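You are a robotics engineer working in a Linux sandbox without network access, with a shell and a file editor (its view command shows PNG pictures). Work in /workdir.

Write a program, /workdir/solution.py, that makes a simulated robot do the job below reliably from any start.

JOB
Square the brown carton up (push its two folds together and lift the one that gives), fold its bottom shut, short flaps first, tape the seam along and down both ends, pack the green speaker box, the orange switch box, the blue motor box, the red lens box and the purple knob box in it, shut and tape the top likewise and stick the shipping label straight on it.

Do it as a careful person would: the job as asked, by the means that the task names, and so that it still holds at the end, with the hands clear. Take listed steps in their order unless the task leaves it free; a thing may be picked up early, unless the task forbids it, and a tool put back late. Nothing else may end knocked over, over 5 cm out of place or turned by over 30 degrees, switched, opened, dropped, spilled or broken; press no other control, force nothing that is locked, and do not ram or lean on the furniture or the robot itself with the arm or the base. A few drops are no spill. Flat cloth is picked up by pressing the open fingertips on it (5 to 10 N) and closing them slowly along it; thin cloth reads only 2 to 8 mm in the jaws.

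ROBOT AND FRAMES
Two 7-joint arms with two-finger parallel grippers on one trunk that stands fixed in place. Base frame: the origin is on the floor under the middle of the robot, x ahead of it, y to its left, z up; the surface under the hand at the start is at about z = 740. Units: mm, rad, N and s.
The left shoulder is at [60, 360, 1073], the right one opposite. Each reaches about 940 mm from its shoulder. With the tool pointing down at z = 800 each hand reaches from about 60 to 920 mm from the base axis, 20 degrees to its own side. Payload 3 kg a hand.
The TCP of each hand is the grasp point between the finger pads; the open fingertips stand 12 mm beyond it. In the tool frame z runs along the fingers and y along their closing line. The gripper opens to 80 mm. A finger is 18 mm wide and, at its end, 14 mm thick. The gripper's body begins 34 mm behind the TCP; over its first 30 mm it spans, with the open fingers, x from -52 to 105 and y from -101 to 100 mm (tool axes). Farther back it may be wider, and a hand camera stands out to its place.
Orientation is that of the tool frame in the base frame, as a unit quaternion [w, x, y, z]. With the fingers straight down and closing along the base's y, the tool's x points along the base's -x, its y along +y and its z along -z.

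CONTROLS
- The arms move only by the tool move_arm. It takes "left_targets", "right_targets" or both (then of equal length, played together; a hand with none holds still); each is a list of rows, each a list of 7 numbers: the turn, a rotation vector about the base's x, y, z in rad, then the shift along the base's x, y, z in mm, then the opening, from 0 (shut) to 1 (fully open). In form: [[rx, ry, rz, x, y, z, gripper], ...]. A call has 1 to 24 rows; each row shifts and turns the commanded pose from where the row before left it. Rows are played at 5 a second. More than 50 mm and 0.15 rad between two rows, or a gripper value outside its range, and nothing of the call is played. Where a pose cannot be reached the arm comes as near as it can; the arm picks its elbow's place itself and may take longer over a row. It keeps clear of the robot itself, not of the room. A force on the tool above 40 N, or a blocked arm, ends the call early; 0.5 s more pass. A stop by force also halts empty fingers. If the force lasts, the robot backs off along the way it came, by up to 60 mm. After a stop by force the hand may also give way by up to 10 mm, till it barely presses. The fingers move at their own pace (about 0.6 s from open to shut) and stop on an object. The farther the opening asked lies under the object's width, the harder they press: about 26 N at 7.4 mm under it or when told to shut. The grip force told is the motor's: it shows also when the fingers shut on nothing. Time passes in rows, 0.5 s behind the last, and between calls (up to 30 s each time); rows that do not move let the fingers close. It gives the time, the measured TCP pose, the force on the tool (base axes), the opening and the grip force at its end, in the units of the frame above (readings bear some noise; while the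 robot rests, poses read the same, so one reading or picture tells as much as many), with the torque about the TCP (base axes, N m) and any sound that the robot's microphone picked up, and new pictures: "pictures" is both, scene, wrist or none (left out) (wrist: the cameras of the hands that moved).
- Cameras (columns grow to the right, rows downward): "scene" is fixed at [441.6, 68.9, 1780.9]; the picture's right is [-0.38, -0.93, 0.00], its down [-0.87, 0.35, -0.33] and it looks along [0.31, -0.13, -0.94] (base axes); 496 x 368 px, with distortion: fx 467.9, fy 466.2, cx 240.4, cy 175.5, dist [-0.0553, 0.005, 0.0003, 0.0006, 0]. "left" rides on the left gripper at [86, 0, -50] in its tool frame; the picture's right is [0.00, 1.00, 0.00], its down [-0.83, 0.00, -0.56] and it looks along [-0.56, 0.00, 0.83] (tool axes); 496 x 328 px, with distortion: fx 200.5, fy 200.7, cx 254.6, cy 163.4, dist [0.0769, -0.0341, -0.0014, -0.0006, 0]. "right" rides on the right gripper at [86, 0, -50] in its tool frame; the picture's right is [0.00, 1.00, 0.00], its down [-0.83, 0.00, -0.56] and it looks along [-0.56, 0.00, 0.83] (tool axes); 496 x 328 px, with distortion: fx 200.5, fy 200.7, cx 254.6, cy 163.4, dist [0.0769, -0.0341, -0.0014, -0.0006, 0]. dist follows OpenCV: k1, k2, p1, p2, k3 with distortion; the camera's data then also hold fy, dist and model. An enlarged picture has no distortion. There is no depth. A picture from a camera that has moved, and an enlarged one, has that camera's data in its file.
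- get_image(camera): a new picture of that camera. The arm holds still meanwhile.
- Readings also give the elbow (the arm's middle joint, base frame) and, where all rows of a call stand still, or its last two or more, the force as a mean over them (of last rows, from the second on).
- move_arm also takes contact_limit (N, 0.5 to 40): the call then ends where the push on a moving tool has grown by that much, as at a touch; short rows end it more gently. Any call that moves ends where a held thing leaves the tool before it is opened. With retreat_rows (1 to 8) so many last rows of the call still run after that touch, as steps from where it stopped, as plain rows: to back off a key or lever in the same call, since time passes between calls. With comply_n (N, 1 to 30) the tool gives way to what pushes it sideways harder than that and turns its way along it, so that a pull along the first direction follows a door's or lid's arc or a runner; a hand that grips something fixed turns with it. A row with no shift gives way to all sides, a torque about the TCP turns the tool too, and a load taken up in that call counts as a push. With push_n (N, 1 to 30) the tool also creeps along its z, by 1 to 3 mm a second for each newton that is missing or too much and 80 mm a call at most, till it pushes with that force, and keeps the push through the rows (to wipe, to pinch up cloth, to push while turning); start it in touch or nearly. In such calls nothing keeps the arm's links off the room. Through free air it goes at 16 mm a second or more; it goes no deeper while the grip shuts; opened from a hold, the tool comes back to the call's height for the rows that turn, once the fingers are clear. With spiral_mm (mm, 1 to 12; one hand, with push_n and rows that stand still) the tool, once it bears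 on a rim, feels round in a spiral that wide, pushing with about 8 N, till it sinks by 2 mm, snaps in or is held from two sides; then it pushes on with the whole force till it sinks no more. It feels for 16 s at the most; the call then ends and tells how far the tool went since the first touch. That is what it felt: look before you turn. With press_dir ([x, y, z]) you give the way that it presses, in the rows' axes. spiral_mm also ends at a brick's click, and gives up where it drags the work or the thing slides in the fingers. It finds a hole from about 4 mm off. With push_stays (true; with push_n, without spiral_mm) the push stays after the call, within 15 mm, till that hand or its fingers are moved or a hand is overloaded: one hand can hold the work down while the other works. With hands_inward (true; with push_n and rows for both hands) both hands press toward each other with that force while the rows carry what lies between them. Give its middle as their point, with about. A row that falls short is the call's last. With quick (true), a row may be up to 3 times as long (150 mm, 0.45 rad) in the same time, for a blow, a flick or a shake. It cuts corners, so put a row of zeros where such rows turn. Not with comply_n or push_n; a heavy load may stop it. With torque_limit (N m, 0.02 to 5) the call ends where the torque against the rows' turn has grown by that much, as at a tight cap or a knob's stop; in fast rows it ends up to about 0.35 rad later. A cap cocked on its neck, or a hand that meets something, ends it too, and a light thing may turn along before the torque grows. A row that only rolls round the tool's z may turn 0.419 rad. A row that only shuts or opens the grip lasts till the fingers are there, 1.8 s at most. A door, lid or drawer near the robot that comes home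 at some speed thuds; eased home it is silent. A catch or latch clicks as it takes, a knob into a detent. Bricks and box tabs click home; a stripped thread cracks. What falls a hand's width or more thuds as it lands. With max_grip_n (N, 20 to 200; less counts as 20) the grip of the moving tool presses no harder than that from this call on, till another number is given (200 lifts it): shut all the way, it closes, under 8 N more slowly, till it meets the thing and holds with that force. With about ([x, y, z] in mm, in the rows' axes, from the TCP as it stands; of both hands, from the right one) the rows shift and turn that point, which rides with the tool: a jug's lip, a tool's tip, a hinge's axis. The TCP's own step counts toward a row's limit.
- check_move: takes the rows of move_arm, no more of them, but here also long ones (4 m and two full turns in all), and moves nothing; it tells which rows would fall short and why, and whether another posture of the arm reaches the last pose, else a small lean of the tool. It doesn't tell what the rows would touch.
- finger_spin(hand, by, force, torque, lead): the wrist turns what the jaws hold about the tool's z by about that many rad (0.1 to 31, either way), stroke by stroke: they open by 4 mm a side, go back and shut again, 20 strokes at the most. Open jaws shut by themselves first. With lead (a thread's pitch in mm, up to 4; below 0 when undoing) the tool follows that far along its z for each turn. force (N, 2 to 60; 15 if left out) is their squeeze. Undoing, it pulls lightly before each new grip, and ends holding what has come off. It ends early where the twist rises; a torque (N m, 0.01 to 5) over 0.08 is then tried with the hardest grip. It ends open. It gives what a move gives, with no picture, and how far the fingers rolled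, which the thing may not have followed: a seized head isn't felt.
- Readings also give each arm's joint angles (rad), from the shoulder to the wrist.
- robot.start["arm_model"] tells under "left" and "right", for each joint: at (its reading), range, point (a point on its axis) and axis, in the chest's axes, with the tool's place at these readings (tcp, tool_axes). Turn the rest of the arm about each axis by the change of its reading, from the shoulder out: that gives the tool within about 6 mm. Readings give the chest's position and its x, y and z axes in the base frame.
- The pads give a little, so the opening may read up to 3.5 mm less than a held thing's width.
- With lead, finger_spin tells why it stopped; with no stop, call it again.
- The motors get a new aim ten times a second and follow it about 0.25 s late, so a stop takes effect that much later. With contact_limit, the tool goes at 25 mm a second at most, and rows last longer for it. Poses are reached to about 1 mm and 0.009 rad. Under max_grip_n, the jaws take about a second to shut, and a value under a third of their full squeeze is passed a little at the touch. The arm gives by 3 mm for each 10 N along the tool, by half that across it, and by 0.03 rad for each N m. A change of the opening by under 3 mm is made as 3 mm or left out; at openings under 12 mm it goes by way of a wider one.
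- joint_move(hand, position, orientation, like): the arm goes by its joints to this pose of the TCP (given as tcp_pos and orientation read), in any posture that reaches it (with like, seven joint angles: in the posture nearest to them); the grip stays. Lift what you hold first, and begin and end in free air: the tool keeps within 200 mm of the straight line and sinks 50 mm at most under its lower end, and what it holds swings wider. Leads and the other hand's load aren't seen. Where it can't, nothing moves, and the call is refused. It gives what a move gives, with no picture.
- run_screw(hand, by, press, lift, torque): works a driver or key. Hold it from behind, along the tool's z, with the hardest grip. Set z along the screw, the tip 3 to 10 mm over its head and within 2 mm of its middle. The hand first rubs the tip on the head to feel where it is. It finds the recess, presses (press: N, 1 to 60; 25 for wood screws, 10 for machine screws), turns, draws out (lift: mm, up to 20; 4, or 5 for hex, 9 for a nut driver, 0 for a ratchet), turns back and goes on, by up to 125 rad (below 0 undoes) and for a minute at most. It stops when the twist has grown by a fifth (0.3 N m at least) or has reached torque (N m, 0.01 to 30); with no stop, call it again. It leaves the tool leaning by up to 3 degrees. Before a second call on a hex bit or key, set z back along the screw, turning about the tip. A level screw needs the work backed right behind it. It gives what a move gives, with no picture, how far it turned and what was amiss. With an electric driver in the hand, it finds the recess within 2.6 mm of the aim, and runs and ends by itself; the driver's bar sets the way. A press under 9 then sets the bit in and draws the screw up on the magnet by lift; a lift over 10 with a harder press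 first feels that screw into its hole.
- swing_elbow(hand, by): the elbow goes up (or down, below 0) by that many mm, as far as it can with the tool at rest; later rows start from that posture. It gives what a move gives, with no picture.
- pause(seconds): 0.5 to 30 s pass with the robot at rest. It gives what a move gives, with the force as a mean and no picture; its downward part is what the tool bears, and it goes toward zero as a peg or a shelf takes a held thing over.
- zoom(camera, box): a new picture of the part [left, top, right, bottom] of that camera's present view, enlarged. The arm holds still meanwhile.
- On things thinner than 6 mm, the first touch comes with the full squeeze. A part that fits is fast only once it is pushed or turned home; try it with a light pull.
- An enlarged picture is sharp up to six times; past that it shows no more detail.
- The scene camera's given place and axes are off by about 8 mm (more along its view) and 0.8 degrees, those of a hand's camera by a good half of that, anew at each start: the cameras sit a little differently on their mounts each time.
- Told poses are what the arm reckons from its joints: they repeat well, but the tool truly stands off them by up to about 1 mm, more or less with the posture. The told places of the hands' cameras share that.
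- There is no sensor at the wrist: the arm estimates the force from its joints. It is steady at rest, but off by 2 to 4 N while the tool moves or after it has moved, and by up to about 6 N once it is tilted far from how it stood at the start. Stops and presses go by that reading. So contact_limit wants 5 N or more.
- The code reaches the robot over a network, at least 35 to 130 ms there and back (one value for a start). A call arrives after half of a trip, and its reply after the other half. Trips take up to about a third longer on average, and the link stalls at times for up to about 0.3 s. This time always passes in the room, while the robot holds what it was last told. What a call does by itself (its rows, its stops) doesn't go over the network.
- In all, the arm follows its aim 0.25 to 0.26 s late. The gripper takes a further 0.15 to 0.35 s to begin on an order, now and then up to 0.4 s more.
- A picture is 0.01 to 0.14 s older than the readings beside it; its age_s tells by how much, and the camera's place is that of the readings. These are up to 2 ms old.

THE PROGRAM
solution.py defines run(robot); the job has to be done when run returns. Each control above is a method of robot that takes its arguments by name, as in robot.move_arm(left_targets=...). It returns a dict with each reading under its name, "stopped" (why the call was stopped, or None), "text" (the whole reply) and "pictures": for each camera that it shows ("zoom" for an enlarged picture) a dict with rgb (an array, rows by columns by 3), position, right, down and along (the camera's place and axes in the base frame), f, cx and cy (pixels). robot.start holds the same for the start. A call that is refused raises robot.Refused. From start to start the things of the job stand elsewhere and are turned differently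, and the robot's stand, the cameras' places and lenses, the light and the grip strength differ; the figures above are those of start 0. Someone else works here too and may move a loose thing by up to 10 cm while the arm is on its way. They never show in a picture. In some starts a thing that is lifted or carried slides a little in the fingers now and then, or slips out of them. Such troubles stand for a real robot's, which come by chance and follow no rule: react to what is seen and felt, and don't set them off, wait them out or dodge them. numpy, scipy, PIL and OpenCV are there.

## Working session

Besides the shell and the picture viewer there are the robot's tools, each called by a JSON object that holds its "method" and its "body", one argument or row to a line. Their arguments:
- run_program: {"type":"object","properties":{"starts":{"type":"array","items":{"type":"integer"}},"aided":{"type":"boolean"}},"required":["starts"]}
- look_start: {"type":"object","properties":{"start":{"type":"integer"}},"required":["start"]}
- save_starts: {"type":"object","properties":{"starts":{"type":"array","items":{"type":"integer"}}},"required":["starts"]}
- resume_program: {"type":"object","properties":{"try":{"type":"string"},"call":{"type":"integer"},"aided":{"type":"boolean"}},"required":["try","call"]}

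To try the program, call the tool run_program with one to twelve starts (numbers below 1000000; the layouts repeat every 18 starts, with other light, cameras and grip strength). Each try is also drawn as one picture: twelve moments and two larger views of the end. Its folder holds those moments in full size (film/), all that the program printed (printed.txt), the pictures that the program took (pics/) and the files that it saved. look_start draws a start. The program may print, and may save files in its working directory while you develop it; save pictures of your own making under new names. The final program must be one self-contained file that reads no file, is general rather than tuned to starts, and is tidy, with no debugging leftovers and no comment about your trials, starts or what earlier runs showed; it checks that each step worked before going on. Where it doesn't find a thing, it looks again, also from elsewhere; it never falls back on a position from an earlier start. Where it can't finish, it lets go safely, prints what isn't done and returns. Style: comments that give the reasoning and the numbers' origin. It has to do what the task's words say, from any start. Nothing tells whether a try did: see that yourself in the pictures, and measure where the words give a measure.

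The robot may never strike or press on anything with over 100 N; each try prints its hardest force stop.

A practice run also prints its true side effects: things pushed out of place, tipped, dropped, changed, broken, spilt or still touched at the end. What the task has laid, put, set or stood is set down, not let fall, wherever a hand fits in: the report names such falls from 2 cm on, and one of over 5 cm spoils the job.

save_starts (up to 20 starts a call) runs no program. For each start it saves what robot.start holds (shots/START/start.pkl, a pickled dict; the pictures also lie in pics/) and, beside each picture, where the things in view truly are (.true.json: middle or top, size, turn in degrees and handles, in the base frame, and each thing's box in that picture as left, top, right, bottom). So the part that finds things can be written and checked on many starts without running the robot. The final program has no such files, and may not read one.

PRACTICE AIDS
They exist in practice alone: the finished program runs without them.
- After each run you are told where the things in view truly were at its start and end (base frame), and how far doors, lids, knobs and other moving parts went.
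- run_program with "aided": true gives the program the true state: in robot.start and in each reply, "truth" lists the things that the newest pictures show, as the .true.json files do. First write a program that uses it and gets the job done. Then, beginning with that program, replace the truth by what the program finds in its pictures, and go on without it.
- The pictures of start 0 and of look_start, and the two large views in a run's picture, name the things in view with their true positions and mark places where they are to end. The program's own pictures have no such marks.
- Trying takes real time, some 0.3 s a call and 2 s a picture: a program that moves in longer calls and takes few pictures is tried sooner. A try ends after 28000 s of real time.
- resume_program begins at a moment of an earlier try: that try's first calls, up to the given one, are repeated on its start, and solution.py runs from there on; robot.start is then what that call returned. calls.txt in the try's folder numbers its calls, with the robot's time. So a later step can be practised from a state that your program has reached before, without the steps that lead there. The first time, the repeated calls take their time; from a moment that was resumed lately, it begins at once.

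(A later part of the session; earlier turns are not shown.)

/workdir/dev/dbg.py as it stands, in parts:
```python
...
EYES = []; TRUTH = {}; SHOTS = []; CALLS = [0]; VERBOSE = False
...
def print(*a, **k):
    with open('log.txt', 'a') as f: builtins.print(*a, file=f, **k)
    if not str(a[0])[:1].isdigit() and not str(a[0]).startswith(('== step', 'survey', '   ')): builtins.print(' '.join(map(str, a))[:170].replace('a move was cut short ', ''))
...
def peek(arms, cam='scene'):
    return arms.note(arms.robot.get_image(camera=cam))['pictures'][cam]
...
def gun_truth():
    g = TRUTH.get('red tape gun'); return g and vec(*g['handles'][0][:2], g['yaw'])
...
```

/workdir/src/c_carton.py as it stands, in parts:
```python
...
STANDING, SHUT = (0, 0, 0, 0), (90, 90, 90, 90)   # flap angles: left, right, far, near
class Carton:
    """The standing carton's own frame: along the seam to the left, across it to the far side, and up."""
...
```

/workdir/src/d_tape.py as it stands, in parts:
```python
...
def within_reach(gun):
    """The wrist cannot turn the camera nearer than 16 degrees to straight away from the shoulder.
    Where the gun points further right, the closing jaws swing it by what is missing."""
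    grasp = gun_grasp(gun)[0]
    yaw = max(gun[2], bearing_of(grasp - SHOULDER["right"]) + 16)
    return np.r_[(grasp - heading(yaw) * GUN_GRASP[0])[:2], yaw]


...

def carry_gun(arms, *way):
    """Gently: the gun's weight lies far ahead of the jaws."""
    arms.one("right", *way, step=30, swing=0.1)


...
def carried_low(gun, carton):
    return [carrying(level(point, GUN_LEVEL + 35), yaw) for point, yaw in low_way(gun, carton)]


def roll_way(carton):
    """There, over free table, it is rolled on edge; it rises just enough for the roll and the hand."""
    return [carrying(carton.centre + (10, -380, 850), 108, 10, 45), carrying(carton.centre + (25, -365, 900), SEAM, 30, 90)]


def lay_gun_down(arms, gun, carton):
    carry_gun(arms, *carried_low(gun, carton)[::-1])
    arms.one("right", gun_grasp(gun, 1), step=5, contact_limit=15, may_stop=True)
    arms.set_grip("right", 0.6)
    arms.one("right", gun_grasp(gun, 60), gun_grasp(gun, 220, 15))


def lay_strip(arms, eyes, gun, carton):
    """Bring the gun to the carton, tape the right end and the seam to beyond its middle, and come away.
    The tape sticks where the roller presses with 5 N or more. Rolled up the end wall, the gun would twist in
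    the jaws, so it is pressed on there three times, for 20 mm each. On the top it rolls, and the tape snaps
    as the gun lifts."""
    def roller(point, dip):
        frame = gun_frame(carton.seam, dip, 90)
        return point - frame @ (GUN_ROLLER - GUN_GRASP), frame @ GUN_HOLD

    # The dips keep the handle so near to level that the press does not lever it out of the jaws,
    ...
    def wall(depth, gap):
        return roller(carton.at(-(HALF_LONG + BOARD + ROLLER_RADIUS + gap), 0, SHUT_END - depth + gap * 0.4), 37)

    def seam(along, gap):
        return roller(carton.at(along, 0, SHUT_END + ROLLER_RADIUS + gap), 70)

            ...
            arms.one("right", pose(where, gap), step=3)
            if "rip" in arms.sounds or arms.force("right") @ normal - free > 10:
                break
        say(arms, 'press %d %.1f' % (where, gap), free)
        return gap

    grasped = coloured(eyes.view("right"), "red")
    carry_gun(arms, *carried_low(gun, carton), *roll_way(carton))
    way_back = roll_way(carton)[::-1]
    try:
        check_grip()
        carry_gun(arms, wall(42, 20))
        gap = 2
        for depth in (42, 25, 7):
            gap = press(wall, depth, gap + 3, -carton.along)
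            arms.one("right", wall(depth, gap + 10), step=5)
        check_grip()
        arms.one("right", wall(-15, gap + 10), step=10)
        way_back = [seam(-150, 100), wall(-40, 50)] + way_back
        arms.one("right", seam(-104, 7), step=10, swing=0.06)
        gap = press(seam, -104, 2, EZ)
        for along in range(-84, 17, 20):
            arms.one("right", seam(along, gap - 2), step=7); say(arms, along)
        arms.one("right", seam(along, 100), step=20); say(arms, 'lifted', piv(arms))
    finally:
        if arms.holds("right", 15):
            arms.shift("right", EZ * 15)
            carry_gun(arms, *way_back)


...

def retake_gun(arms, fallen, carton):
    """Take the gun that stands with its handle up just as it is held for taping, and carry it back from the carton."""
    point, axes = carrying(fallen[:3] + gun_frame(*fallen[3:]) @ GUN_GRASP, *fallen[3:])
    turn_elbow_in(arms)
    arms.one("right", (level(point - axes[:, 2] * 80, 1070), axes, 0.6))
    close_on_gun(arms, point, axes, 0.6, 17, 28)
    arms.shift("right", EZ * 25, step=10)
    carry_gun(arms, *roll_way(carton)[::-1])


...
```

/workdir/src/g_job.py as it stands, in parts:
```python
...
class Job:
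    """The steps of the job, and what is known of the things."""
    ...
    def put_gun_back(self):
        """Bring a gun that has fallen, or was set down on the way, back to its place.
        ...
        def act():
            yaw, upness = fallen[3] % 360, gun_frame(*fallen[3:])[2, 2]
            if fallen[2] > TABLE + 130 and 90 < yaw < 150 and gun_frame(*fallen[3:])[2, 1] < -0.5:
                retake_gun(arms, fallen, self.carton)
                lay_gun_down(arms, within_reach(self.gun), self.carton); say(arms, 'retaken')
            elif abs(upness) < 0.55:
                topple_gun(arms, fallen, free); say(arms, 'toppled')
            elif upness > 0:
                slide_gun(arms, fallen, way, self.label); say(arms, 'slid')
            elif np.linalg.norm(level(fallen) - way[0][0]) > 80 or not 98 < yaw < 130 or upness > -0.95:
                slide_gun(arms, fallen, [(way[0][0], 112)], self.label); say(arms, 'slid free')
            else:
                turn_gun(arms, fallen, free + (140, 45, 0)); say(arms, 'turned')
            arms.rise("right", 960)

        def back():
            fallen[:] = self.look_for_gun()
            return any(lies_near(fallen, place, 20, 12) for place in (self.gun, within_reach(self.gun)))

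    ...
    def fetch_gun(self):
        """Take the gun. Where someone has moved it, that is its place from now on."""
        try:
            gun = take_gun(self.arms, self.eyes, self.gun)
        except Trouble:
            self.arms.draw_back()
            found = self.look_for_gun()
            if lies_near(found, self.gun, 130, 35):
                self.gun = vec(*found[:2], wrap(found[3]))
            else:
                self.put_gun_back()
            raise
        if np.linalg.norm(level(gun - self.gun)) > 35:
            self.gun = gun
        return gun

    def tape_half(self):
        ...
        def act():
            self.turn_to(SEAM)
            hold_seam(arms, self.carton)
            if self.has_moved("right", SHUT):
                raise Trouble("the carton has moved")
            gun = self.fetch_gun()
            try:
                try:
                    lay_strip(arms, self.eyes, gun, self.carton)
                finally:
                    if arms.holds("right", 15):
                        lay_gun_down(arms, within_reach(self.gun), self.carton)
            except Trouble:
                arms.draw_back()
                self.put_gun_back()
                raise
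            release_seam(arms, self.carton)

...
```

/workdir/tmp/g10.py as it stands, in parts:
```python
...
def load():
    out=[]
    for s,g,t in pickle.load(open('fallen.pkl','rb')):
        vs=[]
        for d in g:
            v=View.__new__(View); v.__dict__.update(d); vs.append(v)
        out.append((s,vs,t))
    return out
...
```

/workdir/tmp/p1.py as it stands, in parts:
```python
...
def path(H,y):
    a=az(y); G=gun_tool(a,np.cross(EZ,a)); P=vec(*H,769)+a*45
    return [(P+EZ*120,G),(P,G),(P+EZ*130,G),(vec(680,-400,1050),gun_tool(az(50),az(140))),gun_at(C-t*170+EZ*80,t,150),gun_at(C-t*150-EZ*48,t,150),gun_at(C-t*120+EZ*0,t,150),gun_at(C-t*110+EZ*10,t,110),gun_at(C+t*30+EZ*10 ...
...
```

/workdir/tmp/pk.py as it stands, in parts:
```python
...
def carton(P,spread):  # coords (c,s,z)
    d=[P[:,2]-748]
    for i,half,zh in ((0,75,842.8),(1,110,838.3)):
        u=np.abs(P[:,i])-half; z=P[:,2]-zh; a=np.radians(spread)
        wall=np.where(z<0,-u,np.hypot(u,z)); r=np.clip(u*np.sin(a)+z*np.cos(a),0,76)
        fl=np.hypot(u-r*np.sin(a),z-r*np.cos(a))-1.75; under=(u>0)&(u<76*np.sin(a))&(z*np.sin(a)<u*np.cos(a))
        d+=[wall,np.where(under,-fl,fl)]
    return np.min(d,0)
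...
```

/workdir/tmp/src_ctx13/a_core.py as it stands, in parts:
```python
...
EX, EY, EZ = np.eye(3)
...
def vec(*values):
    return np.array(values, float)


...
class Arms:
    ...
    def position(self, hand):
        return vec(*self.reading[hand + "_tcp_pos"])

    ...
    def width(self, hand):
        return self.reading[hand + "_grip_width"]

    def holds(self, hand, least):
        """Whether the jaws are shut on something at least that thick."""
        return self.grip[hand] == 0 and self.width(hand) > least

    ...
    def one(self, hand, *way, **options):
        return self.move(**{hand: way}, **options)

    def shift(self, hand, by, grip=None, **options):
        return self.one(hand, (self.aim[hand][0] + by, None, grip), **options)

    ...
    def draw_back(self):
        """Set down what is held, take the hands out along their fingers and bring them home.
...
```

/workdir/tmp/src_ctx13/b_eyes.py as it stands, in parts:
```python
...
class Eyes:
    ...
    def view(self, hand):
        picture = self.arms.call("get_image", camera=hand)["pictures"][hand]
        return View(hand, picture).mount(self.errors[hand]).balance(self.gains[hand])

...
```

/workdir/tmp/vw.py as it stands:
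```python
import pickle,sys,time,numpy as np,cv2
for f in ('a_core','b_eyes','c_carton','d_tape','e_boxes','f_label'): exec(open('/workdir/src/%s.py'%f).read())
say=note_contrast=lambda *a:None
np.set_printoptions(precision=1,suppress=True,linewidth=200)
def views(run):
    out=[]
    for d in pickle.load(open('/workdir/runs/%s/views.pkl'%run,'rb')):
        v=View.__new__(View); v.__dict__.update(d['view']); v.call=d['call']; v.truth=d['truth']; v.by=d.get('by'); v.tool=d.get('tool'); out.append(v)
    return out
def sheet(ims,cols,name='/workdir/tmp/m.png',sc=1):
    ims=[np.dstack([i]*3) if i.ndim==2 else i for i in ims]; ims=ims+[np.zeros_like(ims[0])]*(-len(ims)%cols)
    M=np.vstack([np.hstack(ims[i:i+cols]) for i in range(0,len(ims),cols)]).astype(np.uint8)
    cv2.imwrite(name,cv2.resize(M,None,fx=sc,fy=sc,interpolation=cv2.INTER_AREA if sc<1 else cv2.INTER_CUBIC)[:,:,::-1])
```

```bash
cd /workdir; cat > tmp/t1.py <<'E'
exec(open('/workdir/tmp/vw.py').read())
V=views('087_start6021')
S=[v for v in V if v.call in (381,382,383,385,414,413,415) or 380<=v.call<=416]
print([(v.call,v.hand) for v in S])
sheet([v.rgb for v in S],3)
E
python3 tmp/t1.py; grep -n "stopped in\|passed its limit" runs/074_start2017/log.txt runs/076_start3006/log.txt | cut -c1-200; grep -n -A3 -B6 "passed its limit" runs/074_start2017/log.txt | cut -c1-200
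```

```text
[(382, 'right'), (385, 'right'), (414, 'right')]
runs/074_start2017/log.txt:8:   ! 41 stopped in row 5 (left hand): the force on the tool changed by as much as was asked; the commanded pose now li []
runs/074_start2017/log.txt:16:   ! 52 stopped in row 6 (left hand): the force on the tool changed by as much as was asked; the commanded pose now li []
runs/074_start2017/log.txt:20:   ! 54 stopped in row 11 (left hand): the force on the tool passed its limit at 40 N (the readings are from after the []
runs/074_start2017/log.txt:28:   ! 64 stopped in row 6 (left hand): the force on the tool changed by as much as was asked; the commanded pose now li []
runs/074_start2017/log.txt:32:   ! 66 stopped in row 10 (left hand): the force on the tool changed by as much as was asked; the commanded pose now l []
runs/074_start2017/log.txt:38:   ! 80 stopped in row 9 (left hand): the force on the tool changed by as much as was asked; the commanded pose now li []
runs/074_start2017/log.txt:43:   ! 89 stopped in row 6 (left hand): the force on the tool changed by as much as was asked; the commanded pose now li []
runs/074_start2017/log.txt:47:   ! 91 stopped in row 10 (left hand): the force on the tool passed its limit at 40 N (the readings are from after the []
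runs/074_start2017/log.txt:53:   ! 99 stopped in row 6 (left hand): the force on the tool changed by as much as was asked; the commanded pose now li []
runs/074_start2017/log.txt:57:   ! 101 stopped in row 8 (left hand): the force on the tool passed its limit at 40 N (the readings are from after the  []
runs/074_start2017/log.txt:63:   ! 109 stopped in row 6 (left hand): the force on the tool changed by as much as was asked; the commanded pose now li []
runs/074_start2017/log.txt:67:   ! 111 stopped in row 6 (left hand): the force on the tool passed its limit at 40 N (the readings are from after the  []
runs/074_start2017/log.txt:73:   ! 121 stopped in row 2 (left hand): the force on the tool changed by as much as was asked; the commanded pose now li []
runs/074_start2017/log.txt:76:Drawing back: a move was cut short (stopped in row 2 (left hand): the force on the tool changed by as much as was asked; the commanded pose now lies on the row's line, as
runs/074_start2017/log.txt:79:   ! 133 stopped in row 6 (left hand): the force on the tool changed by as much as was asked; the commanded pose now li []
runs/074_start2017/log.txt:86:   ! 143 stopped in row 6 (left hand): the force on the tool changed by as much as was asked; the commanded pose now li []
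runs/074_start2017/log.txt:90:   ! 145 stopped in row 13 (left hand): the force on the tool passed its limit at 40 N (the readings are from after the []
runs/074_start2017/log.txt:123:   ! 280 stopped in row 6 (right hand): the held thing left the tool; the commanded pose is now the measured one []
runs/074_start2017/log.txt:130:Drawing back: a move was cut short (stopped in row 6 (right hand): the held thing left the tool; the commanded pose is now the measured one)
runs/074_start2017/log.txt:137:   ! 346 stopped in row 16 (right hand): the held thing left the tool; the commanded pose is now the measured one []
runs/074_start2017/log.txt:144:Drawing back: a move was cut short (stopped in row 16 (right hand): the held thing left the tool; the commanded pose is now the measured one)
runs/074_start2017/log.txt:173:   ! 535 stopped in row 22 (right hand): the held thing left the tool; the commanded pose is now the measured one []
runs/074_start2017/log.txt:180:Drawing back: a move was cut short (stopped in row 22 (right hand): the held thing left the tool; the commanded pose is now the measured one)
runs/074_start2017/log.txt:187:   ! 603 stopped in row 12 (right hand): the held thing left the tool; the commanded pose is now the measured one []
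runs/074_start2017/log.txt:197:Drawing back: a move was cut short (stopped in row 12 (right hand): the held thing left the tool; the commanded pose is now the measured one)
runs/074_start2017/log.txt:269:   ! 977 stopped in row 18 (right hand): the held thing left the tool; the commanded pose is now the measured one []
runs/074_start2017/log.txt:276:Drawing back: a move was cut short (stopped in row 18 (right hand): the held thing left the tool; the commanded pose is now the measured one)
runs/074_start2017/log.txt:330:   ! 1296 stopped in row 4 (right hand): the force on the tool passed its limit at 42 N (the readings are from after the []
runs/074_start2017/log.txt:333:   ! 1298 stopped in row 2 (right hand): the force on the tool changed by as much as was asked; the commanded pose now l []
runs/074_start2017/log.txt:340:Drawing back: a move was cut short (stopped in row 4 (right hand): the force on the tool passed its limit at 42 N (the readings are from after the stop); the commanded p
runs/076_start3006/log.txt:8:   ! 41 stopped in row 6 (left hand): the force on the tool changed by as much as was asked; the commanded pose now li []
runs/076_start3006/log.txt:15:   ! 51 stopped in row 6 (left hand): the force on the tool changed by as much as was asked; the commanded pose now li []
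runs/076_start3006/log.txt:62:   ! 269 stopped in row 7 (right hand): the force on the tool passed its limit at 42 N (the readings are from after the []
runs/076_start3006/log.txt:69:Drawing back: a move was cut short (stopped in row 7 (right hand): the force on the tool passed its limit at 42 N (the readings are from after the stop); the commanded po
runs/076_start3006/log.txt:119:   ! 556 stopped in row 17 (left hand): the force on the tool passed its limit at 40 N (the readings are from after the []
runs/076_start3006/log.txt:122:Drawing back: a move was cut short (stopped in row 17 (left hand): the force on the tool passed its limit at 40 N (the readings are from after the stop); the commanded p
14-49 moved L [ 0.1 -0.3  0.9] R [ 1.1 -1.2 -0.6]  red [648.4 317.  -58.7] None
15-49 blue L [ 0.1 -0.3  0.9] R [ 1.1 -1.2 -0.6]  [680.5 367.  127.5] None [  -0. -200.    0.]
16-   ! 52 stopped in row 6 (left hand): the force on the tool changed by as much as was asked; the commanded pose now li []
17-      left [687.1 381.3 787.7] F [-0.2  0.  -1.8] T [-0.1 -0.1  0.1] q -0.51 0.71 0.44 1.98 -0.69 0.4 -2.67
18-      right [ 669.9 -300.2 1060. ] F [ 0.3 -0.1  0. ] T [ 0.1 -0.1  0. ] q 0.02 0.21 0.09 1.83 -0.02 1.11 0.11
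19-53 dragging L [-5.   0.4 10.8] R [ 0.3 -0.2  0. ] 
20:   ! 54 stopped in row 11 (left hand): the force on the tool passed its limit at 40 N (the readings are from after the []
21-      left [688.6 339.3 787.8] F [1.  0.  1.4] T [-0.1  0.1 -0.1] q -0.43 0.71 0.43 1.98 -0.7 0.41 -2.59
22-      right [ 669.9 -300.3 1060. ] F [ 1.  -1.5 -0.1] T [ 0.2 -0.   0.1] q 0.02 0.21 0.09 1.83 -0.02 1.11 0.11
23-54 dragged L [1.  0.  1.4] R [ 1.  -1.5 -0.1] 
--
41-86 search L [-0.7 -0.4 -1.6] R [ 0.   0.1 -0.4]  red box (array([641.4, 295.5, -60.7,  75. ,  50. ,  34. ]), 0.8518518518518519)
42-86 red L [-0.7 -0.4 -1.6] R [ 0.   0.1 -0.4]  [641.4 295.5 -60.7] None [ 0. 80.  0.]
43-   ! 89 stopped in row 6 (left hand): the force on the tool changed by as much as was asked; the commanded pose now li []
44-      left [647.9 281.  787.5] F [-1.3 -1.2  0.2] T [-0.1 -0.1  0. ] q -0.39 0.65 0.46 2.1 -0.76 0.36 -2.61
45-      right [ 669.9 -300.2 1060. ] F [ 1.2  0.1 -0.8] T [0.1 0.2 0.1] q 0.02 0.21 0.09 1.83 -0.02 1.11 0.11
46-90 dragging L [-4.6 -0.1 12.4] R [ 1.2  0.1 -0.9] 
47:   ! 91 stopped in row 10 (left hand): the force on the tool passed its limit at 40 N (the readings are from after the []
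48-      left [649.9 317.8 787.6] F [ 1.1 -0.6  1.2] T [0.1 0.  0. ] q -0.46 0.65 0.47 2.11 -0.76 0.34 -2.67
49-      right [ 670. -300. 1060.] F [0.5 0.6 0. ] T [ 0.  -0.2 -0. ] q 0.02 0.21 0.09 1.83 -0.02 1.11 0.11
50-91 dragged L [ 1.1 -0.6  1.2] R [0.5 0.6 0. ] 
51-96 search L [-0.5 -0.2 -0.2] R [ 1.1  0.3 -0.1]  red box (array([642.6, 326.4, -60.4,  75. ,  50. ,  34. ]), 1.0)
52-96 red L [-0.5 -0.2 -0.2] R [ 1.1  0.3 -0.1]  [642.6 326.4 -60.4] None [ 0. 50.  0.]
53-   ! 99 stopped in row 6 (left hand): the force on the tool changed by as much as was asked; the commanded pose now li []
54-      left [649.9 312.2 787.6] F [-0.8  0.6 -0.4] T [-0.1 -0.2  0.1] q -0.42 0.64 0.43 2.11 -0.73 0.34 -2.63
55-      right [ 669.9 -300.1 1060. ] F [ 0.5 -0.9 -0.1] T [ 0.3 -0.   0.1] q 0.02 0.21 0.09 1.83 -0.02 1.11 0.11
56-100 dragging L [-4.9  1.3 11.6] R [ 0.6 -1.  -0.1] 
57:   ! 101 stopped in row 8 (left hand): the force on the tool passed its limit at 40 N (the readings are from after the  []
58-      left [650.1 338.5 787.7] F [-1.3  0.3 -0.1] T [ 0.  -0.2  0.1] q -0.47 0.64 0.44 2.12 -0.72 0.33 -2.68
59-      right [ 669.9 -300.1 1060. ] F [ 0.2  0.8 -0.7] T [-0.  -0.1  0.2] q 0.02 0.21 0.09 1.83 -0.02 1.11 0.11
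60-101 dragged L [-1.3  0.3 -0.1] R [ 0.2  0.8 -0.7] 
61-106 search L [-0.1 -1.8 -1.2] R [ 1.5  0.8 -2. ]  red box (array([643.4, 348.8, -60. ,  75. ,  50. ,  34. ]), 1.0)
62-106 red L [-0.1 -1.8 -1.2] R [ 1.5  0.8 -2. ]  [643.4 348.8 -60. ] None [ -0. -65.   0.]
63-   ! 109 stopped in row 6 (left hand): the force on the tool changed by as much as was asked; the commanded pose now li []
64-      left [649.9 362.8 787.6] F [-1.4 -0.3  0.6] T [-0.1  0.1  0.1] q -0.46 0.62 0.39 2.13 -0.68 0.32 -2.66
65-      right [ 669.8 -300.2 1060. ] F [ 1.  -1.2 -0.5] T [ 0.2 -0.1  0.1] q 0.02 0.21 0.09 1.83 -0.02 1.11 0.11
66-110 dragging L [-4.8  0.2 12.2] R [ 0.9 -1.4 -0.5] 
67:   ! 111 stopped in row 6 (left hand): the force on the tool passed its limit at 40 N (the readings are from after the  []
68-      left [651.  346.9 787.7] F [-1.1  0.6  2.7] T [-0.2  0.1 -0.1] q -0.43 0.62 0.39 2.12 -0.68 0.32 -2.62
69-      right [ 669.8 -300.4 1060. ] F [-0.5  0.  -0.7] T [ 0.1 -0.1  0.2] q 0.02 0.21 0.09 1.83 -0.02 1.11 0.11
70-111 dragged L [-1.1  0.6  2.7] R [-0.5  0.  -0.7] 
--
84-140 search L [-2.2 -0.6 -0.8] R [-0.3  1.1 -0.6]  red box (array([644.7, 291.2, -62.3,  75. ,  50. ,  34. ]), 0.9074074074074074)
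85-140 red L [-2.2 -0.6 -0.8] R [-0.3  1.1 -0.6]  [644.7 291.2 -62.3] None [16.8 62.8  0. ]
86-   ! 143 stopped in row 6 (left hand): the force on the tool changed by as much as was asked; the commanded pose now li []
87-      left [647.4 277.1 787.6] F [-1.  -0.1  1.2] T [-0.1 -0.1  0.1] q -0.38 0.65 0.46 2.1 -0.76 0.36 -2.6
88-      right [ 669.8 -300.2 1060.2] F [ 0.4  0.6 -0.9] T [-0.  -0.1  0.1] q 0.02 0.21 0.08 1.83 -0.02 1.11 0.11
89-144 dragging L [-3.3  1.6 13.3] R [ 0.6  0.4 -0.9] 
90:   ! 145 stopped in row 13 (left hand): the force on the tool passed its limit at 40 N (the readings are from after the []
91-      left [664.  330.3 787.8] F [-3.6  1.6  3.3] T [-0.4 -0.2  0. ] q -0.48 0.68 0.48 2.06 -0.74 0.37 -2.73
92-      right [ 669.9 -300.1 1060.1] F [ 0.8 -0.7 -0.5] T [0.2 0.1 0. ] q 0.02 0.21 0.08 1.83 -0.02 1.11 0.11
93-145 dragged L [-3.6  1.6  3.3] R [ 0.8 -0.7 -0.5] 
--
324-1287 -64 L [-0.1  0.8  1.6] R [ 1.6 -1.4 -3.6] 
325-1288 -44 L [-0.4  0.2  2.1] R [ 0.1  2.1 -2.2] 
326-1289 -24 L [-0.8  0.4  2.7] R [-0.1  1.7 -2. ] 
327-1290 -4 L [-0.5  0.5  2.3] R [-0.6  2.  -1.9] 
328-1291 16 L [-0.8  0.6  2.8] R [ 0.   2.1 -1.5] 
329-1292 lifted L [-0.7  0.4  2.5] R [ 1.1  2.7 -6.1]  
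330:   ! 1296 stopped in row 4 (right hand): the force on the tool passed its limit at 42 N (the readings are from after the []
331-      left [599.8  75.2 860.1] F [ 1.3 -0.3  1. ] T [-0.3  0.  -0.1] q 0.22 0.45 0.23 2.13 1.82 0.48 0.7
332-      right [ 660.8 -399.7  858.4] F [ 2.4 -1.   2.6] T [ 0.2  0.  -0.3] q 0.8 0.75 -1.04 2.13 1.72 1.06 -0.18
333-   ! 1298 stopped in row 2 (right hand): the force on the tool changed by as much as was asked; the commanded pose now l []
334-      left [583.6 109.7 901.5] F [-0.5  0.9 -1.2] T [-0.1 -0.2  0. ] q 0.17 0.29 0.22 2.26 1.72 0.52 0.79
335-      right [ 661.7 -402.5  857.7] F [ 1.8  2.4 -1.3] T [ 0.5 -0.2 -0.2] q 0.79 0.75 -1.02 2.13 1.74 1.05 -0.19
336-1314 fallen L [-0.5 -1.2  0.2] R [-1.   0.  -0.7]  3 [ 755.5 -468.   767.3   98.5   -1.1    1.2] 0.87 None
337-1320 fallen gun gripped L [-0.6 -0.8 -0.3] R [ 0.7  0.5 -0.5]  22.0
338-1323 slid L [-1.2  1.  -1.1] R [ 0.   0.4 -1.1] 
339-1333 fallen L [-1.8 -1.7 -0.8] R [ 0.  -0.4 -0.2]  3 [ 585.9 -490.   767.8   10.8   -0.1    0.5] 0.91 None
340:Drawing back: a move was cut short (stopped in row 4 (right hand): the force on the tool passed its limit at 42 N (the readings are from after the stop); the commanded pose is now the measured one
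341-1348 see L [-0.1 -1.6 -0.4] R [1.  0.9 0. ]  0 [633.6  -1.8 115.   71.7  81.3  84.4  87.1] 0.92 0.92 
342-1348 tape [ 1  0  0  0  0  0  0  0 13 27 27 26  3  2  4]
343-1352 held L [0.9 1.  2.5] R [ 0.2  0.2 -1.5]  
```

View /workdir/tmp/m.png

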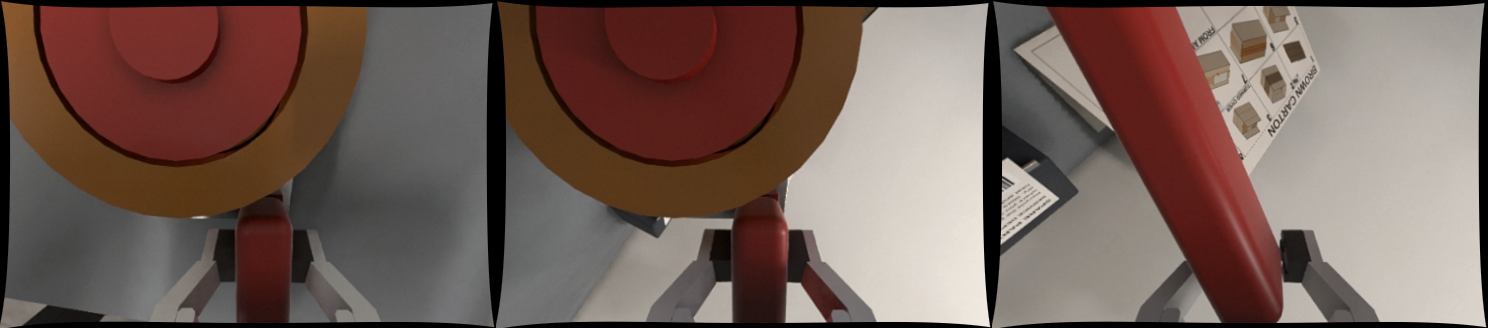

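```bash
cd /workdir; cat tmp/s5.py; python3 tmp/s5.py 2>&1 | tail -40; cat tmp/p5.py; cat dev/x.sh; cat dev/x.py | head -60
```

```text
import glob,re
n=0;L=[]
for f in sorted(glob.glob('runs/07[1469]_*/log.txt')+glob.glob('runs/08[05]_*/log.txt')):
    t=open(f).read().split('\n'); n+=1
    for i,l in enumerate(t):
        if l.startswith('   !') and 'held thing' in l and 'right hand' in l:
            pos=re.search(r'\[([^]]*)\]',t[i+2]).group(1)
            prev=[x for x in t[:i] if x[:1].isdigit()][-1]
            nxt=[x for x in t[i:i+12] if ' fallen L' in x]
            L.append((f.split('/')[1],pos,' '.join(prev.split()[:3]),l.split()[1],l.split()[5],re.search(r'\] +\d \[([^]]*)\]',nxt[0]).group(1) if nxt else ''))
print(n,len(L))
for l in L: print(l[0][4:],'|',' '.join('%.0f'%float(x) for x in l[1].split()),'|',l[2],'->',l[3],'row',l[4],'|',' '.join('%.0f'%float(x) for x in l[5].split()))
70 38
start1005 | 686 -383 827 | 358 gun gripped -> 361 row 24 | 722 -425 765 105 -1 3
start1005 | 632 -554 804 | 839 gun gripped -> 842 row 5 | 614 -579 766 10 -0 0
start1005 | 642 -534 805 | 887 gun gripped -> 890 row 6 | 590 -581 768 15 0 1
start1028 | 706 -190 960 | 821 label left -> 822 row 4 | 
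start1032 | 614 -488 805 | 345 gun gripped -> 348 row 6 | 570 -527 768 15 -0 3
start1032 | 658 -386 828 | 697 gun gripped -> 700 row 23 | 671 -434 768 96 -1 2
start1032 | 657 -373 893 | 933 lifted L -> 935 row 20 | 701 -342 908 131 48 90
start2017 | 620 -461 804 | 277 gun gripped -> 280 row 6 | 556 -494 768 18 0 1
start2017 | 671 -385 804 | 343 gun gripped -> 346 row 16 | 654 -453 766 78 -1 0
start2017 | 663 -386 826 | 532 gun gripped -> 535 row 22 | 685 -434 766 101 -1 1
start2017 | 663 -374 900 | 599 gun gripped -> 603 row 12 | 795 -442 768 142 -21 90
start2017 | 683 -384 808 | 974 gun gripped -> 977 row 18 | 687 -449 766 91 -1 2
start2033 | 684 -372 900 | 630 gun gripped -> 634 row 13 | 715 -347 906 146 49 90
start3009 | 663 -382 849 | 246 lifted L -> 249 row 5 | 750 -419 765 114 -1 0
start3011 | 698 -560 805 | 790 gun gripped -> 791 row 4 | 648 -563 768 1 -1 4
start3015 | 691 -384 816 | 341 gun gripped -> 344 row 20 | 715 -433 767 101 -2 1
start3015 | 683 -423 805 | 815 gun gripped -> 818 row 12 | 642 -486 766 52 -1 -4
start4017 | 679 -379 883 | 319 gun gripped -> 323 row 11 | 798 -385 771 124 -1 -1
start4017 | 701 -379 808 | 781 lifted L -> 785 row 9 | 712 -424 771 102 -1 3
start4017 | 665 -512 804 | 875 gun gripped -> 876 row 4 | 620 -513 772 1 -0 1
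start4017 | 628 -512 805 | 948 gun gripped -> 951 row 5 | 608 -526 772 10 -0 3
start4026 | 662 -385 828 | 319 gun gripped -> 322 row 22 | 692 -436 769 103 -1 1
start4027 | 680 -425 804 | 452 lifted L -> 456 row 16 | 681 -448 768 81 -1 3
start4028 | 658 -379 826 | 224 in hand -> 227 row 5 | 682 -349 766 122 -1 1
start4028 | 658 -424 804 | 446 in hand -> 449 row 15 | 665 -338 767 120 -1 2
start4028 | 638 -448 805 | 961 lifted L -> 965 row 19 | 640 -469 765 64 -2 -1
start4026 | 658 -432 804 | 339 in hand -> 342 row 16 | 667 -360 769 114 -0 4
start4028 | 655 -432 803 | 355 lifted L -> 359 row 16 | 666 -460 768 82 -1 1
start5008 | 697 -377 811 | 235 gun gripped -> 238 row 20 | 707 -433 768 94 -2 2
start5008 | 688 -406 804 | 302 gun gripped -> 305 row 14 | 659 -468 766 61 -2 -2
start5011 | 786 -297 901 | 728 in hand -> 729 row 5 | 835 -230 824 152 20 199
start5012 | 694 -402 804 | 747 lifted L -> 751 row 13 | 709 -429 767 98 -1 2
start5014 | 702 -620 806 | 252 lifted L -> 257 row 3 | 632 -635 769 9 0 -1
start5014 | 701 -619 804 | 779 gun gripped -> 782 row 1 | 650 -626 768 2 -0 -3
start5015 | 690 -410 804 | 357 lifted L -> 361 row 13 | 707 -437 768 96 -1 2
start5020 | 652 -512 804 | 266 lifted L -> 270 row 21 | 650 -492 768 54 -0 -2
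start5021 | 694 -393 805 | 244 gun gripped -> 247 row 16 | 682 -458 764 74 -1 1
start5021 | 679 -371 885 | 311 gun gripped -> 315 row 10 | 812 -375 764 129 -0 1
import sys; sys.path.insert(0,'/workdir/dev'); sys.path.insert(0,'/workdir/tmp')
from mock import *
import mock, lay
import pickle
GUN={}
for s in range(12):
    for d in pickle.load(open('/workdir/runs/056_start%d/shots.pkl'%s,'rb')):
        for t in d['truth'].values():
            if 'gun' in t['name']: GUN[s]=(*t['handles'][0][:2],t['yaw'])
def setup(s=12,gun=None,spotx=None):
    g=load(*['src/%s.py'%f for f in ('a_core','b_eyes','c_carton','d_tape','e_boxes','f_label','g_job')])
    for n in ('peeked','piv','gun_truth','box_truth','check','lab'): g[n]=lambda *a:''
    T=lay.load(s); vec=g['vec']; m=Mock(); job=g['Job'](m)
    g['Eyes'].view=lambda self,h:type('V',(),dict(hand=h,balance=lambda s,x:s))(); g['white_balance']=lambda v:1; g['calibrate']=lambda v:None
    def survey():
        job.eyes.survey()
        job.boxes={n.split()[0]:vec(*t['centre'][:2],t['yaw']) for n,t in T.items() if n.endswith(' box')}
        job.gun=vec(*(gun or GUN.get(s,(585,-438,10)))); job.flat=vec(*T['brown carton']['centre'][:2],T['brown carton']['yaw']); job.label=vec(*T['shipping label']['centre'][:2],T['shipping label']['yaw']+90)
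        job.spot=vec(spotx or np.clip(job.label[0]-235,630,660),-5,0)
    job.survey=survey
    g['find_box']=lambda v,c,*a:(job.boxes[c],1); g['hang']=g['true_fallen']=g['angles']=lambda *a:0; g['coloured']=lambda *a:np.ones(3,bool); g['note_contrast']=lambda *a:0; g['find_label']=lambda v,*a:(np.r_[0,0,job.carton.seam] if a else job.label,1); g['find_gun']=lambda v:(job.gun,1); g['find_card']=lambda v,sh,guess:(guess,1)
    g["is_bare"]=lambda v,c,a,w: (len(job.boxes)>3+(w>30) and a<=0 and (a==0 or len(job.boxes)==5)) or (len(job.boxes)>=4 and a==0)
    g['still_there']=g['is_packed']=lambda *a:True; g['bare_spots']=lambda *a:0
    def width(h):
        n=[f.name for f in traceback.extract_stack()]
        return 3.2 if 'pinch_card' in n else 22 if h=='right' and 'tape_half' in n else .4 if 'put_label' in n else 0 if 'draw_back' in n else 48
    job.arms.width=width
    class Rip(str):
        def __contains__(s,x): return True
    note=job.arms.note
    def note2(r): r=note(r); job.arms.sounds=Rip(); return r
    job.arms.note=note2
    return g,m,job
if __name__=='__main__':
    g,m,job=setup(int(sys.argv[1]))
    for k,(nm,st) in enumerate(job.steps()):
        n=len(m.log); st(); L=m.log; m.log=L[n:]; print('== step',k,nm,len(m.log),'calls t',int(m.t)); m.report(cl=30); m.log=L
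#!/bin/bash
cd /workdir; dev/mk.sh src/a_core.py src/b_eyes.py src/c_carton.py src/d_tape.py src/e_boxes.py src/f_label.py src/g_job.py dev/dbg.py ${1:-dev/x.py}


def restore(robot, run, step):
    job = Job(robot); EYES.append(job.eyes)
    for k, v in pickle.load(open('/workdir/runs/%s/states.pkl' % run, 'rb'))[step].items():
        if k in ('errors', 'gains'): setattr(job.eyes, k, v)
        elif k == 'carton': job.carton = v and Carton(*v)
        elif k not in ('calls', 'aim', 'grip'): setattr(job, k, v)
    return job

def run(robot):
    job = restore(robot, '085_start5011', 10); arms = job.arms
    job.carton = Carton(vec(656.7, -5.2, 0), 114.0, SHUT_END)
    try:
        arms.draw_back()
        job.put_gun_back()
        print('back', gun_truth(), job.gun)
    except Trouble as e: print('TROUBLE', e)
    pickle.dump(SHOTS, open('views.pkl', 'wb'))
```

```bash
cd /workdir; rm -rf tmp/src_ctx14; cp -r src tmp/src_ctx14; cat tmp/ed.py; cat > tmp/e1.py <<'E'
import sys; sys.path.insert(0,'/workdir/tmp')
def sub(f,a,b):
    s=open(f).read(); assert s.count(a)==1,(f,a,s.count(a)); open(f,'w').write(s.replace(a,b))
D,G='/workdir/src/d_tape.py','/workdir/src/g_job.py'
sub(D,'''def lay_gun_down(arms, gun, carton):
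    carry_gun(arms, *carried_low(gun, carton)[::-1])
''','''def lay_gun_down(arms, gun, carton, *way):
    """Bring the gun back from the carton to its place.
    If it has slid in the jaws, it hangs lower than is reckoned with: so it comes down by feel."""
    low = carried_low(gun, carton)[::-1]
    carry_gun(arms, *way, *roll_way(carton)[::-1], low[0], contact_limit=15)
    carry_gun(arms, *low[1:])
''')
sub(D,'''def carry_gun(arms, *way):
    """Gently: the gun's weight lies far ahead of the jaws."""
    arms.one("right", *way, step=30, swing=0.1)
''','''def carry_gun(arms, *way, **options):
    """Gently: the gun's weight lies far ahead of the jaws."""
    arms.one("right", *way, step=30, swing=0.1, **options)
''')
sub(D,'''tape the right end and the seam to beyond its middle, and come away.''','''tape the right end and the seam to beyond its middle, and put the gun back.''')
sub(D,'''    way_back = roll_way(carton)[::-1]
''','''    way_back = []
''')
sub(D,'''        way_back = [seam(-150, 100), wall(-40, 50)] + way_back
''','''        way_back = [seam(-150, 100), wall(-40, 50)]
''')
sub(D,'''            carry_gun(arms, *way_back)
''','''            lay_gun_down(arms, gun, carton, *way_back)
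''')
sub(D,'''def retake_gun(arms, fallen, carton):
    """Take the gun that stands with its handle up just as it is held for taping, and carry it back from the carton."""''','''def retake_gun(arms, fallen):
    """Take the gun that stands with its handle up, just as it is held for taping."""''')
sub(D,'''    arms.shift("right", EZ * 25, step=10)
    carry_gun(arms, *roll_way(carton)[::-1])
''','''    arms.shift("right", EZ * 25, step=10)
''')
sub(G,'retake_gun(arms, fallen, self.carton)','retake_gun(arms, fallen)')
sub(G,'''            self.gun = gun
        return gun
''','''            self.gun = gun
''')
sub(G,'''            gun = self.fetch_gun()
            try:
                try:
                    lay_strip(arms, self.eyes, gun, self.carton)
                finally:
                    if arms.holds("right", 15):
                        lay_gun_down(arms, within_reach(self.gun), self.carton)
''','''            self.fetch_gun()
            try:
                lay_strip(arms, self.eyes, within_reach(self.gun), self.carton)
''')
E
python3 tmp/e1.py; python3 tmp/p5.py 12 2>&1 | tail -30; cat dev/dbg.py
```

```text
def sub(f,a,b,n=1):
    f='/workdir/'+f; s=open(f).read(); assert s.count(a)==n,(f,a[:80],s.count(a)); open(f,'w').write(s.replace(a,b))
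def between(f,a,b,new):
    "replace from the start of a up to (not including) b"
    f='/workdir/'+f; s=open(f).read(); assert s.count(a)==1,(f,a,s.count(a)); i=s.index(a); j=s.index(b,i+len(a)) if b else len(s); open(f,'w').write(s[:i]+new+s[j:])
== step 0 find the things 7 calls t 12
== step 1 make room for the carton 35 calls t 76
== step 2 square the carton up 42 calls t 200
== step 3 stand it bottom up 13 calls t 230
== step 4 fold its bottom shut 17 calls t 301
== step 5 tape its bottom 148 calls t 603
== step 6 turn it over 39 calls t 685
tip_over:245 clear 213 (37,37) | l mar 0.12(q5) sig 0.223 err 0 ey 273 low 814 [ 0.35  0.46  0.17  2.53 -2.74  1.46  1.44] | r mar 0.09(q5) sig 0.221 err 0 ey 280 low 814 [ 0.31  0.46  0.18  2.54 -2.77  1.46  1.44]
tip_over:246 clear 141 (37,37) | l mar 0.13(q5) sig 0.223 err 0 ey 271 low 814 [ 0.38  0.49  0.21  2.47 -2.68  1.45  1.4 ] | r mar 0.11(q5) sig 0.221 err 0 ey 277 low 814 [ 0.35  0.49  0.22  2.49 -2.7   1.46  1.4 ]
== step 7 spread its top flaps 12 calls t 727
== step 8 pack the five boxes 93 calls t 884
== step 9 fold its top shut 24 calls t 968
== step 10 tape its top 148 calls t 1271
== step 11 stick the label on 41 calls t 1362
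press_label:67 clear 22 (37,23) | l mar 0.83(q6) sig 0.113 err 0 ey 271 low 910 [ 0.33  0.54  0.31  2.    1.77  0.26 -2.28]


# ---- dev only
import pickle, os, traceback
np.set_printoptions(precision=1, suppress=True, linewidth=200)
EYES = []; TRUTH = {}; SHOTS = []; CALLS = [0]; VERBOSE = False
import builtins
def print(*a, **k):
    with open('log.txt', 'a') as f: builtins.print(*a, file=f, **k)
    if not str(a[0])[:1].isdigit() and not str(a[0]).startswith(('== step', 'survey', '   ')): builtins.print(' '.join(map(str, a))[:170].replace('a move was cut short ', ''))
_note = Arms.note
def note(self, reply):
    CALLS[0] += 1
    for t in reply.get('truth') or []: TRUTH[t['name']] = t
    if 'out of reach' in reply['text'] or reply.get('stopped'):
        print('   !', CALLS[0], (reply.get('stopped') or '')[:110], [l[l.find('row'):][:100] for l in reply['text'].split('\n') if 'out of reach' in l])
        for h in HANDS: print('     ', h, vec(*reply[h + '_tcp_pos']), 'F', vec(*reply[h + '_contact_force']), 'T', np.round(reply[h + '_torque'], 2), 'q', *np.round(reply[h + '_joint angles'], 2))
    return _note(self, reply)
Arms.note = note
_init = Arms.__init__
def init(self, robot):
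    _init(self, robot)
    for t in robot.start.get('truth') or []: TRUTH[t['name']] = t
    for h in HANDS:
        if robot.start[h + '_finger_force'] > 5: self.grip[h] = 0.0
Arms.__init__ = init
def angles():
    out = []
    for n, t in TRUTH.items():
        if 'now' in t and ('wall' not in n or 'left' in n): out.append(''.join(w[0] for w in n.replace('brown carton ', '').replace('back', 'Back').split()) + '=%d' % t['now'])
    c = TRUTH.get('brown carton')
    return ' '.join(sorted(out)) + (' | %s %s yaw %s' % (true_centre(), vec(*c['centre'][:2]), c['yaw']) if c else '')
def true_centre():
    a, b = TRUTH.get('brown carton'), TRUTH.get('brown carton back wall')
    return (vec(*a['centre']) + vec(*b['centre'])) / 2 if a and b else None
def peek(arms, cam='scene'):
    return arms.note(arms.robot.get_image(camera=cam))['pictures'][cam]
def peeked(arms):
    if TRUTH and VERBOSE: peek(arms); return angles()
    return ''
def J(arms, h): return np.array2string(np.array(arms.reading[h + '_joint angles']), precision=2)
def proj(pic, P):
    d = np.asarray(P, float) - pic['position']; z = d @ pic['along']; x = d @ pic['right'] / z; y = d @ pic['down'] / z
    k = pic.get('dist', np.zeros(5)); r2 = x * x + y * y; s = 1 + k[0] * r2 + k[1] * r2 * r2
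    return np.stack([pic['f'] * x * s + pic['cx'], pic.get('fy', pic['f']) * y * s + pic['cy']], -1)
def zoom(arms, P, size, cam='scene'):
    pic = peek(arms, cam); c = proj(pic, P); H, W = pic['rgb'].shape[:2]
    hh = size * H / W; l = min(max(c[0] - size / 2, 0), W - size); t = min(max(c[1] - hh / 2, 0), H - hh)
    arms.note(arms.robot.zoom(camera=cam, box=[int(l), int(t), int(l + size), int(t + hh)]))
def say(arms, tag, *more):
    print(CALLS[0], tag, 'L', arms.force('left'), 'R', arms.force('right'), arms.sounds, *more); arms.sounds = ''
def piv(arms):
    if not TRUTH: return ''
    peek(arms, 'right'); g = TRUTH['red tape gun']; M = GUN_HOLD @ arms.axes('right').T
    c = M @ (vec(*g['centre']) - arms.position('right')); h = M @ (vec(*g['handles'][0]) - arms.position('right')); d = c - h
    return 'piv %.1f h %s' % (np.degrees(np.arctan2(d[1], d[0])) - 10.3, h)
def gun_truth():
    g = TRUTH.get('red tape gun'); return g and vec(*g['handles'][0][:2], g['yaw'])
def box_truth(colour):
    for n, t in TRUTH.items():
        if n.startswith(colour) and n.endswith('box'): return vec(*t['centre'], t['yaw'], t['tilt'])
def check(tag, job):
    print(tag, 'label', job.label, TRUTH.get('shipping label', {}).get('centre'), 'gun', job.gun, gun_truth(), 'flat', job.flat, job.boxes)
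def lab(arms, cam='scene'):
    if not TRUTH: return ''
    if cam in HANDS: EYES[0].view(cam)
    elif cam: peek(arms, cam)
    t = TRUTH.get('shipping label'); return t and vec(*t['centre'], t['yaw'], t['tilt'])
_view = Eyes.view
def view(self, hand):
    v = _view(self, hand); SHOTS.append(dict(call=CALLS[0], view=dict(v.__dict__), truth=dict(TRUTH), tool=(self.arms.position(hand), self.arms.axes(hand)), by=[f.name for f in traceback.extract_stack()[-5:-1]])); return v
Eyes.view = view
def note_contrast(c): print(CALLS[0], 'tape', (c * 100).astype(int))
def drive(robot, first=0, last=99, state=None):
    job = Job(robot); states = {}; EYES.append(job.eyes)
    if state:
        old = pickle.load(open('/workdir/runs/%s/states.pkl' % state, 'rb'))[first] if isinstance(state, str) else state
        for k, v in old.items():
            if k == 'errors': job.eyes.errors = v
            elif k == 'gains': job.eyes.gains = v
            elif k == 'calls': CALLS[0] = v
            elif k == 'aim': job.arms.aim = v
            elif k == 'grip': job.arms.grip = v
            elif k == 'carton': job.carton = v and Carton(*v)
            else: setattr(job, k, v)
    try:
        for k, (_, step) in list(enumerate(job.steps()))[first:last]:
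            c = job.carton
            states[k] = pickle.loads(pickle.dumps(dict({n: v for n, v in job.__dict__.items() if n not in ('arms', 'eyes', 'views')}, errors=job.eyes.errors, gains=job.eyes.gains, calls=CALLS[0],
                aim=job.arms.aim, grip=job.arms.grip, carton=c and (c.centre, c.seam, c.foot, c.flaps))))
            print('== step', k, 'from call', CALLS[0], 't', job.arms.reading['t']); step()
    except Exception as e:
        print('TROUBLE', CALLS[0], repr(e)[:160], [(f.name, f.lineno) for f in traceback.extract_tb(e.__traceback__)][1:4])
    else:
        print('DONE', job.flaws, angles(), lab(job.arms, None))
        if last > 11: job.arms.draw_back(); job.arms.move(**{hand: [(None, None, 1.0)] for hand in HANDS})
    finally:
        pickle.dump(states, open('states.pkl', 'wb')); pickle.dump(SHOTS, open('views.pkl', 'wb'))
    return job

def true_fallen(g=None):
    g = g or TRUTH.get('red tape gun')
    if not g: return None
    h = vec(*g['handles'][0]); d = vec(*g['centre']) - h; best = None
    P = np.vstack([HANDLE, ROLL, disc(GUN_ROLLER, 12.5, (-26, 26)), block((70, 150), (-40, 30), (-29,))])
    for r in (1, 45, 89, 135, 179, -135, -89, -45):
        def f(v):
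            R = gun_frame(*v)
            return np.r_[R @ vec(95, 17.2, 0) - d, np.degrees(np.arccos(np.clip(R[2, 2], -1, 1))) - g['tilt'], wrap(v[0] - g['yaw']) * 0.3, ((P @ R.T)[:, 2].min() + h[2] - TABLE) * 0.2]
        o = least_squares(f, [g['yaw'], 0, r])
        if best is None or o.cost < best.cost: best = o
    return np.r_[h, wrap(best.x)]
def hang(arms):
    if not TRUTH: return ''
    peek(arms); g = TRUTH['red tape gun']; return vec(*g['centre']) - vec(*g['handles'][0]), g['tilt'], arms.width('right')
```

```bash
cd /workdir; cat > dev/x.py <<'E'


def restore(robot, run, step):
    job = Job(robot); EYES.append(job.eyes)
    for k, v in pickle.load(open('/workdir/runs/%s/states.pkl' % run, 'rb'))[step].items():
        if k in ('errors', 'gains'): setattr(job.eyes, k, v)
        elif k == 'carton': job.carton = v and Carton(*v)
        elif k not in ('calls', 'aim', 'grip'): setattr(job, k, v)
    return job

def run(robot):
    job = restore(robot, '087_start6021', 5); arms = job.arms
    job.carton = Carton(vec(661.3, -8, 0), 116.8, job.carton.foot, SHUT)
    job.eyes.view('right'); print('width', arms.width('right'), arms.position('right'), arms.grip)
    try:
        try:
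            arms.shift("right", EZ * 15)
            lay_gun_down(arms, within_reach(job.gun), job.carton)
        except Trouble as e: print('STOP', e)
        peek(arms); arms.draw_back(); peek(arms)
        job.put_gun_back()
        print('back', gun_truth(), job.gun)
    except Trouble as e: print('TROUBLE', e)
    pickle.dump(SHOTS, open('views.pkl', 'wb'))
E
dev/x.sh
```

```text
(no output)
```

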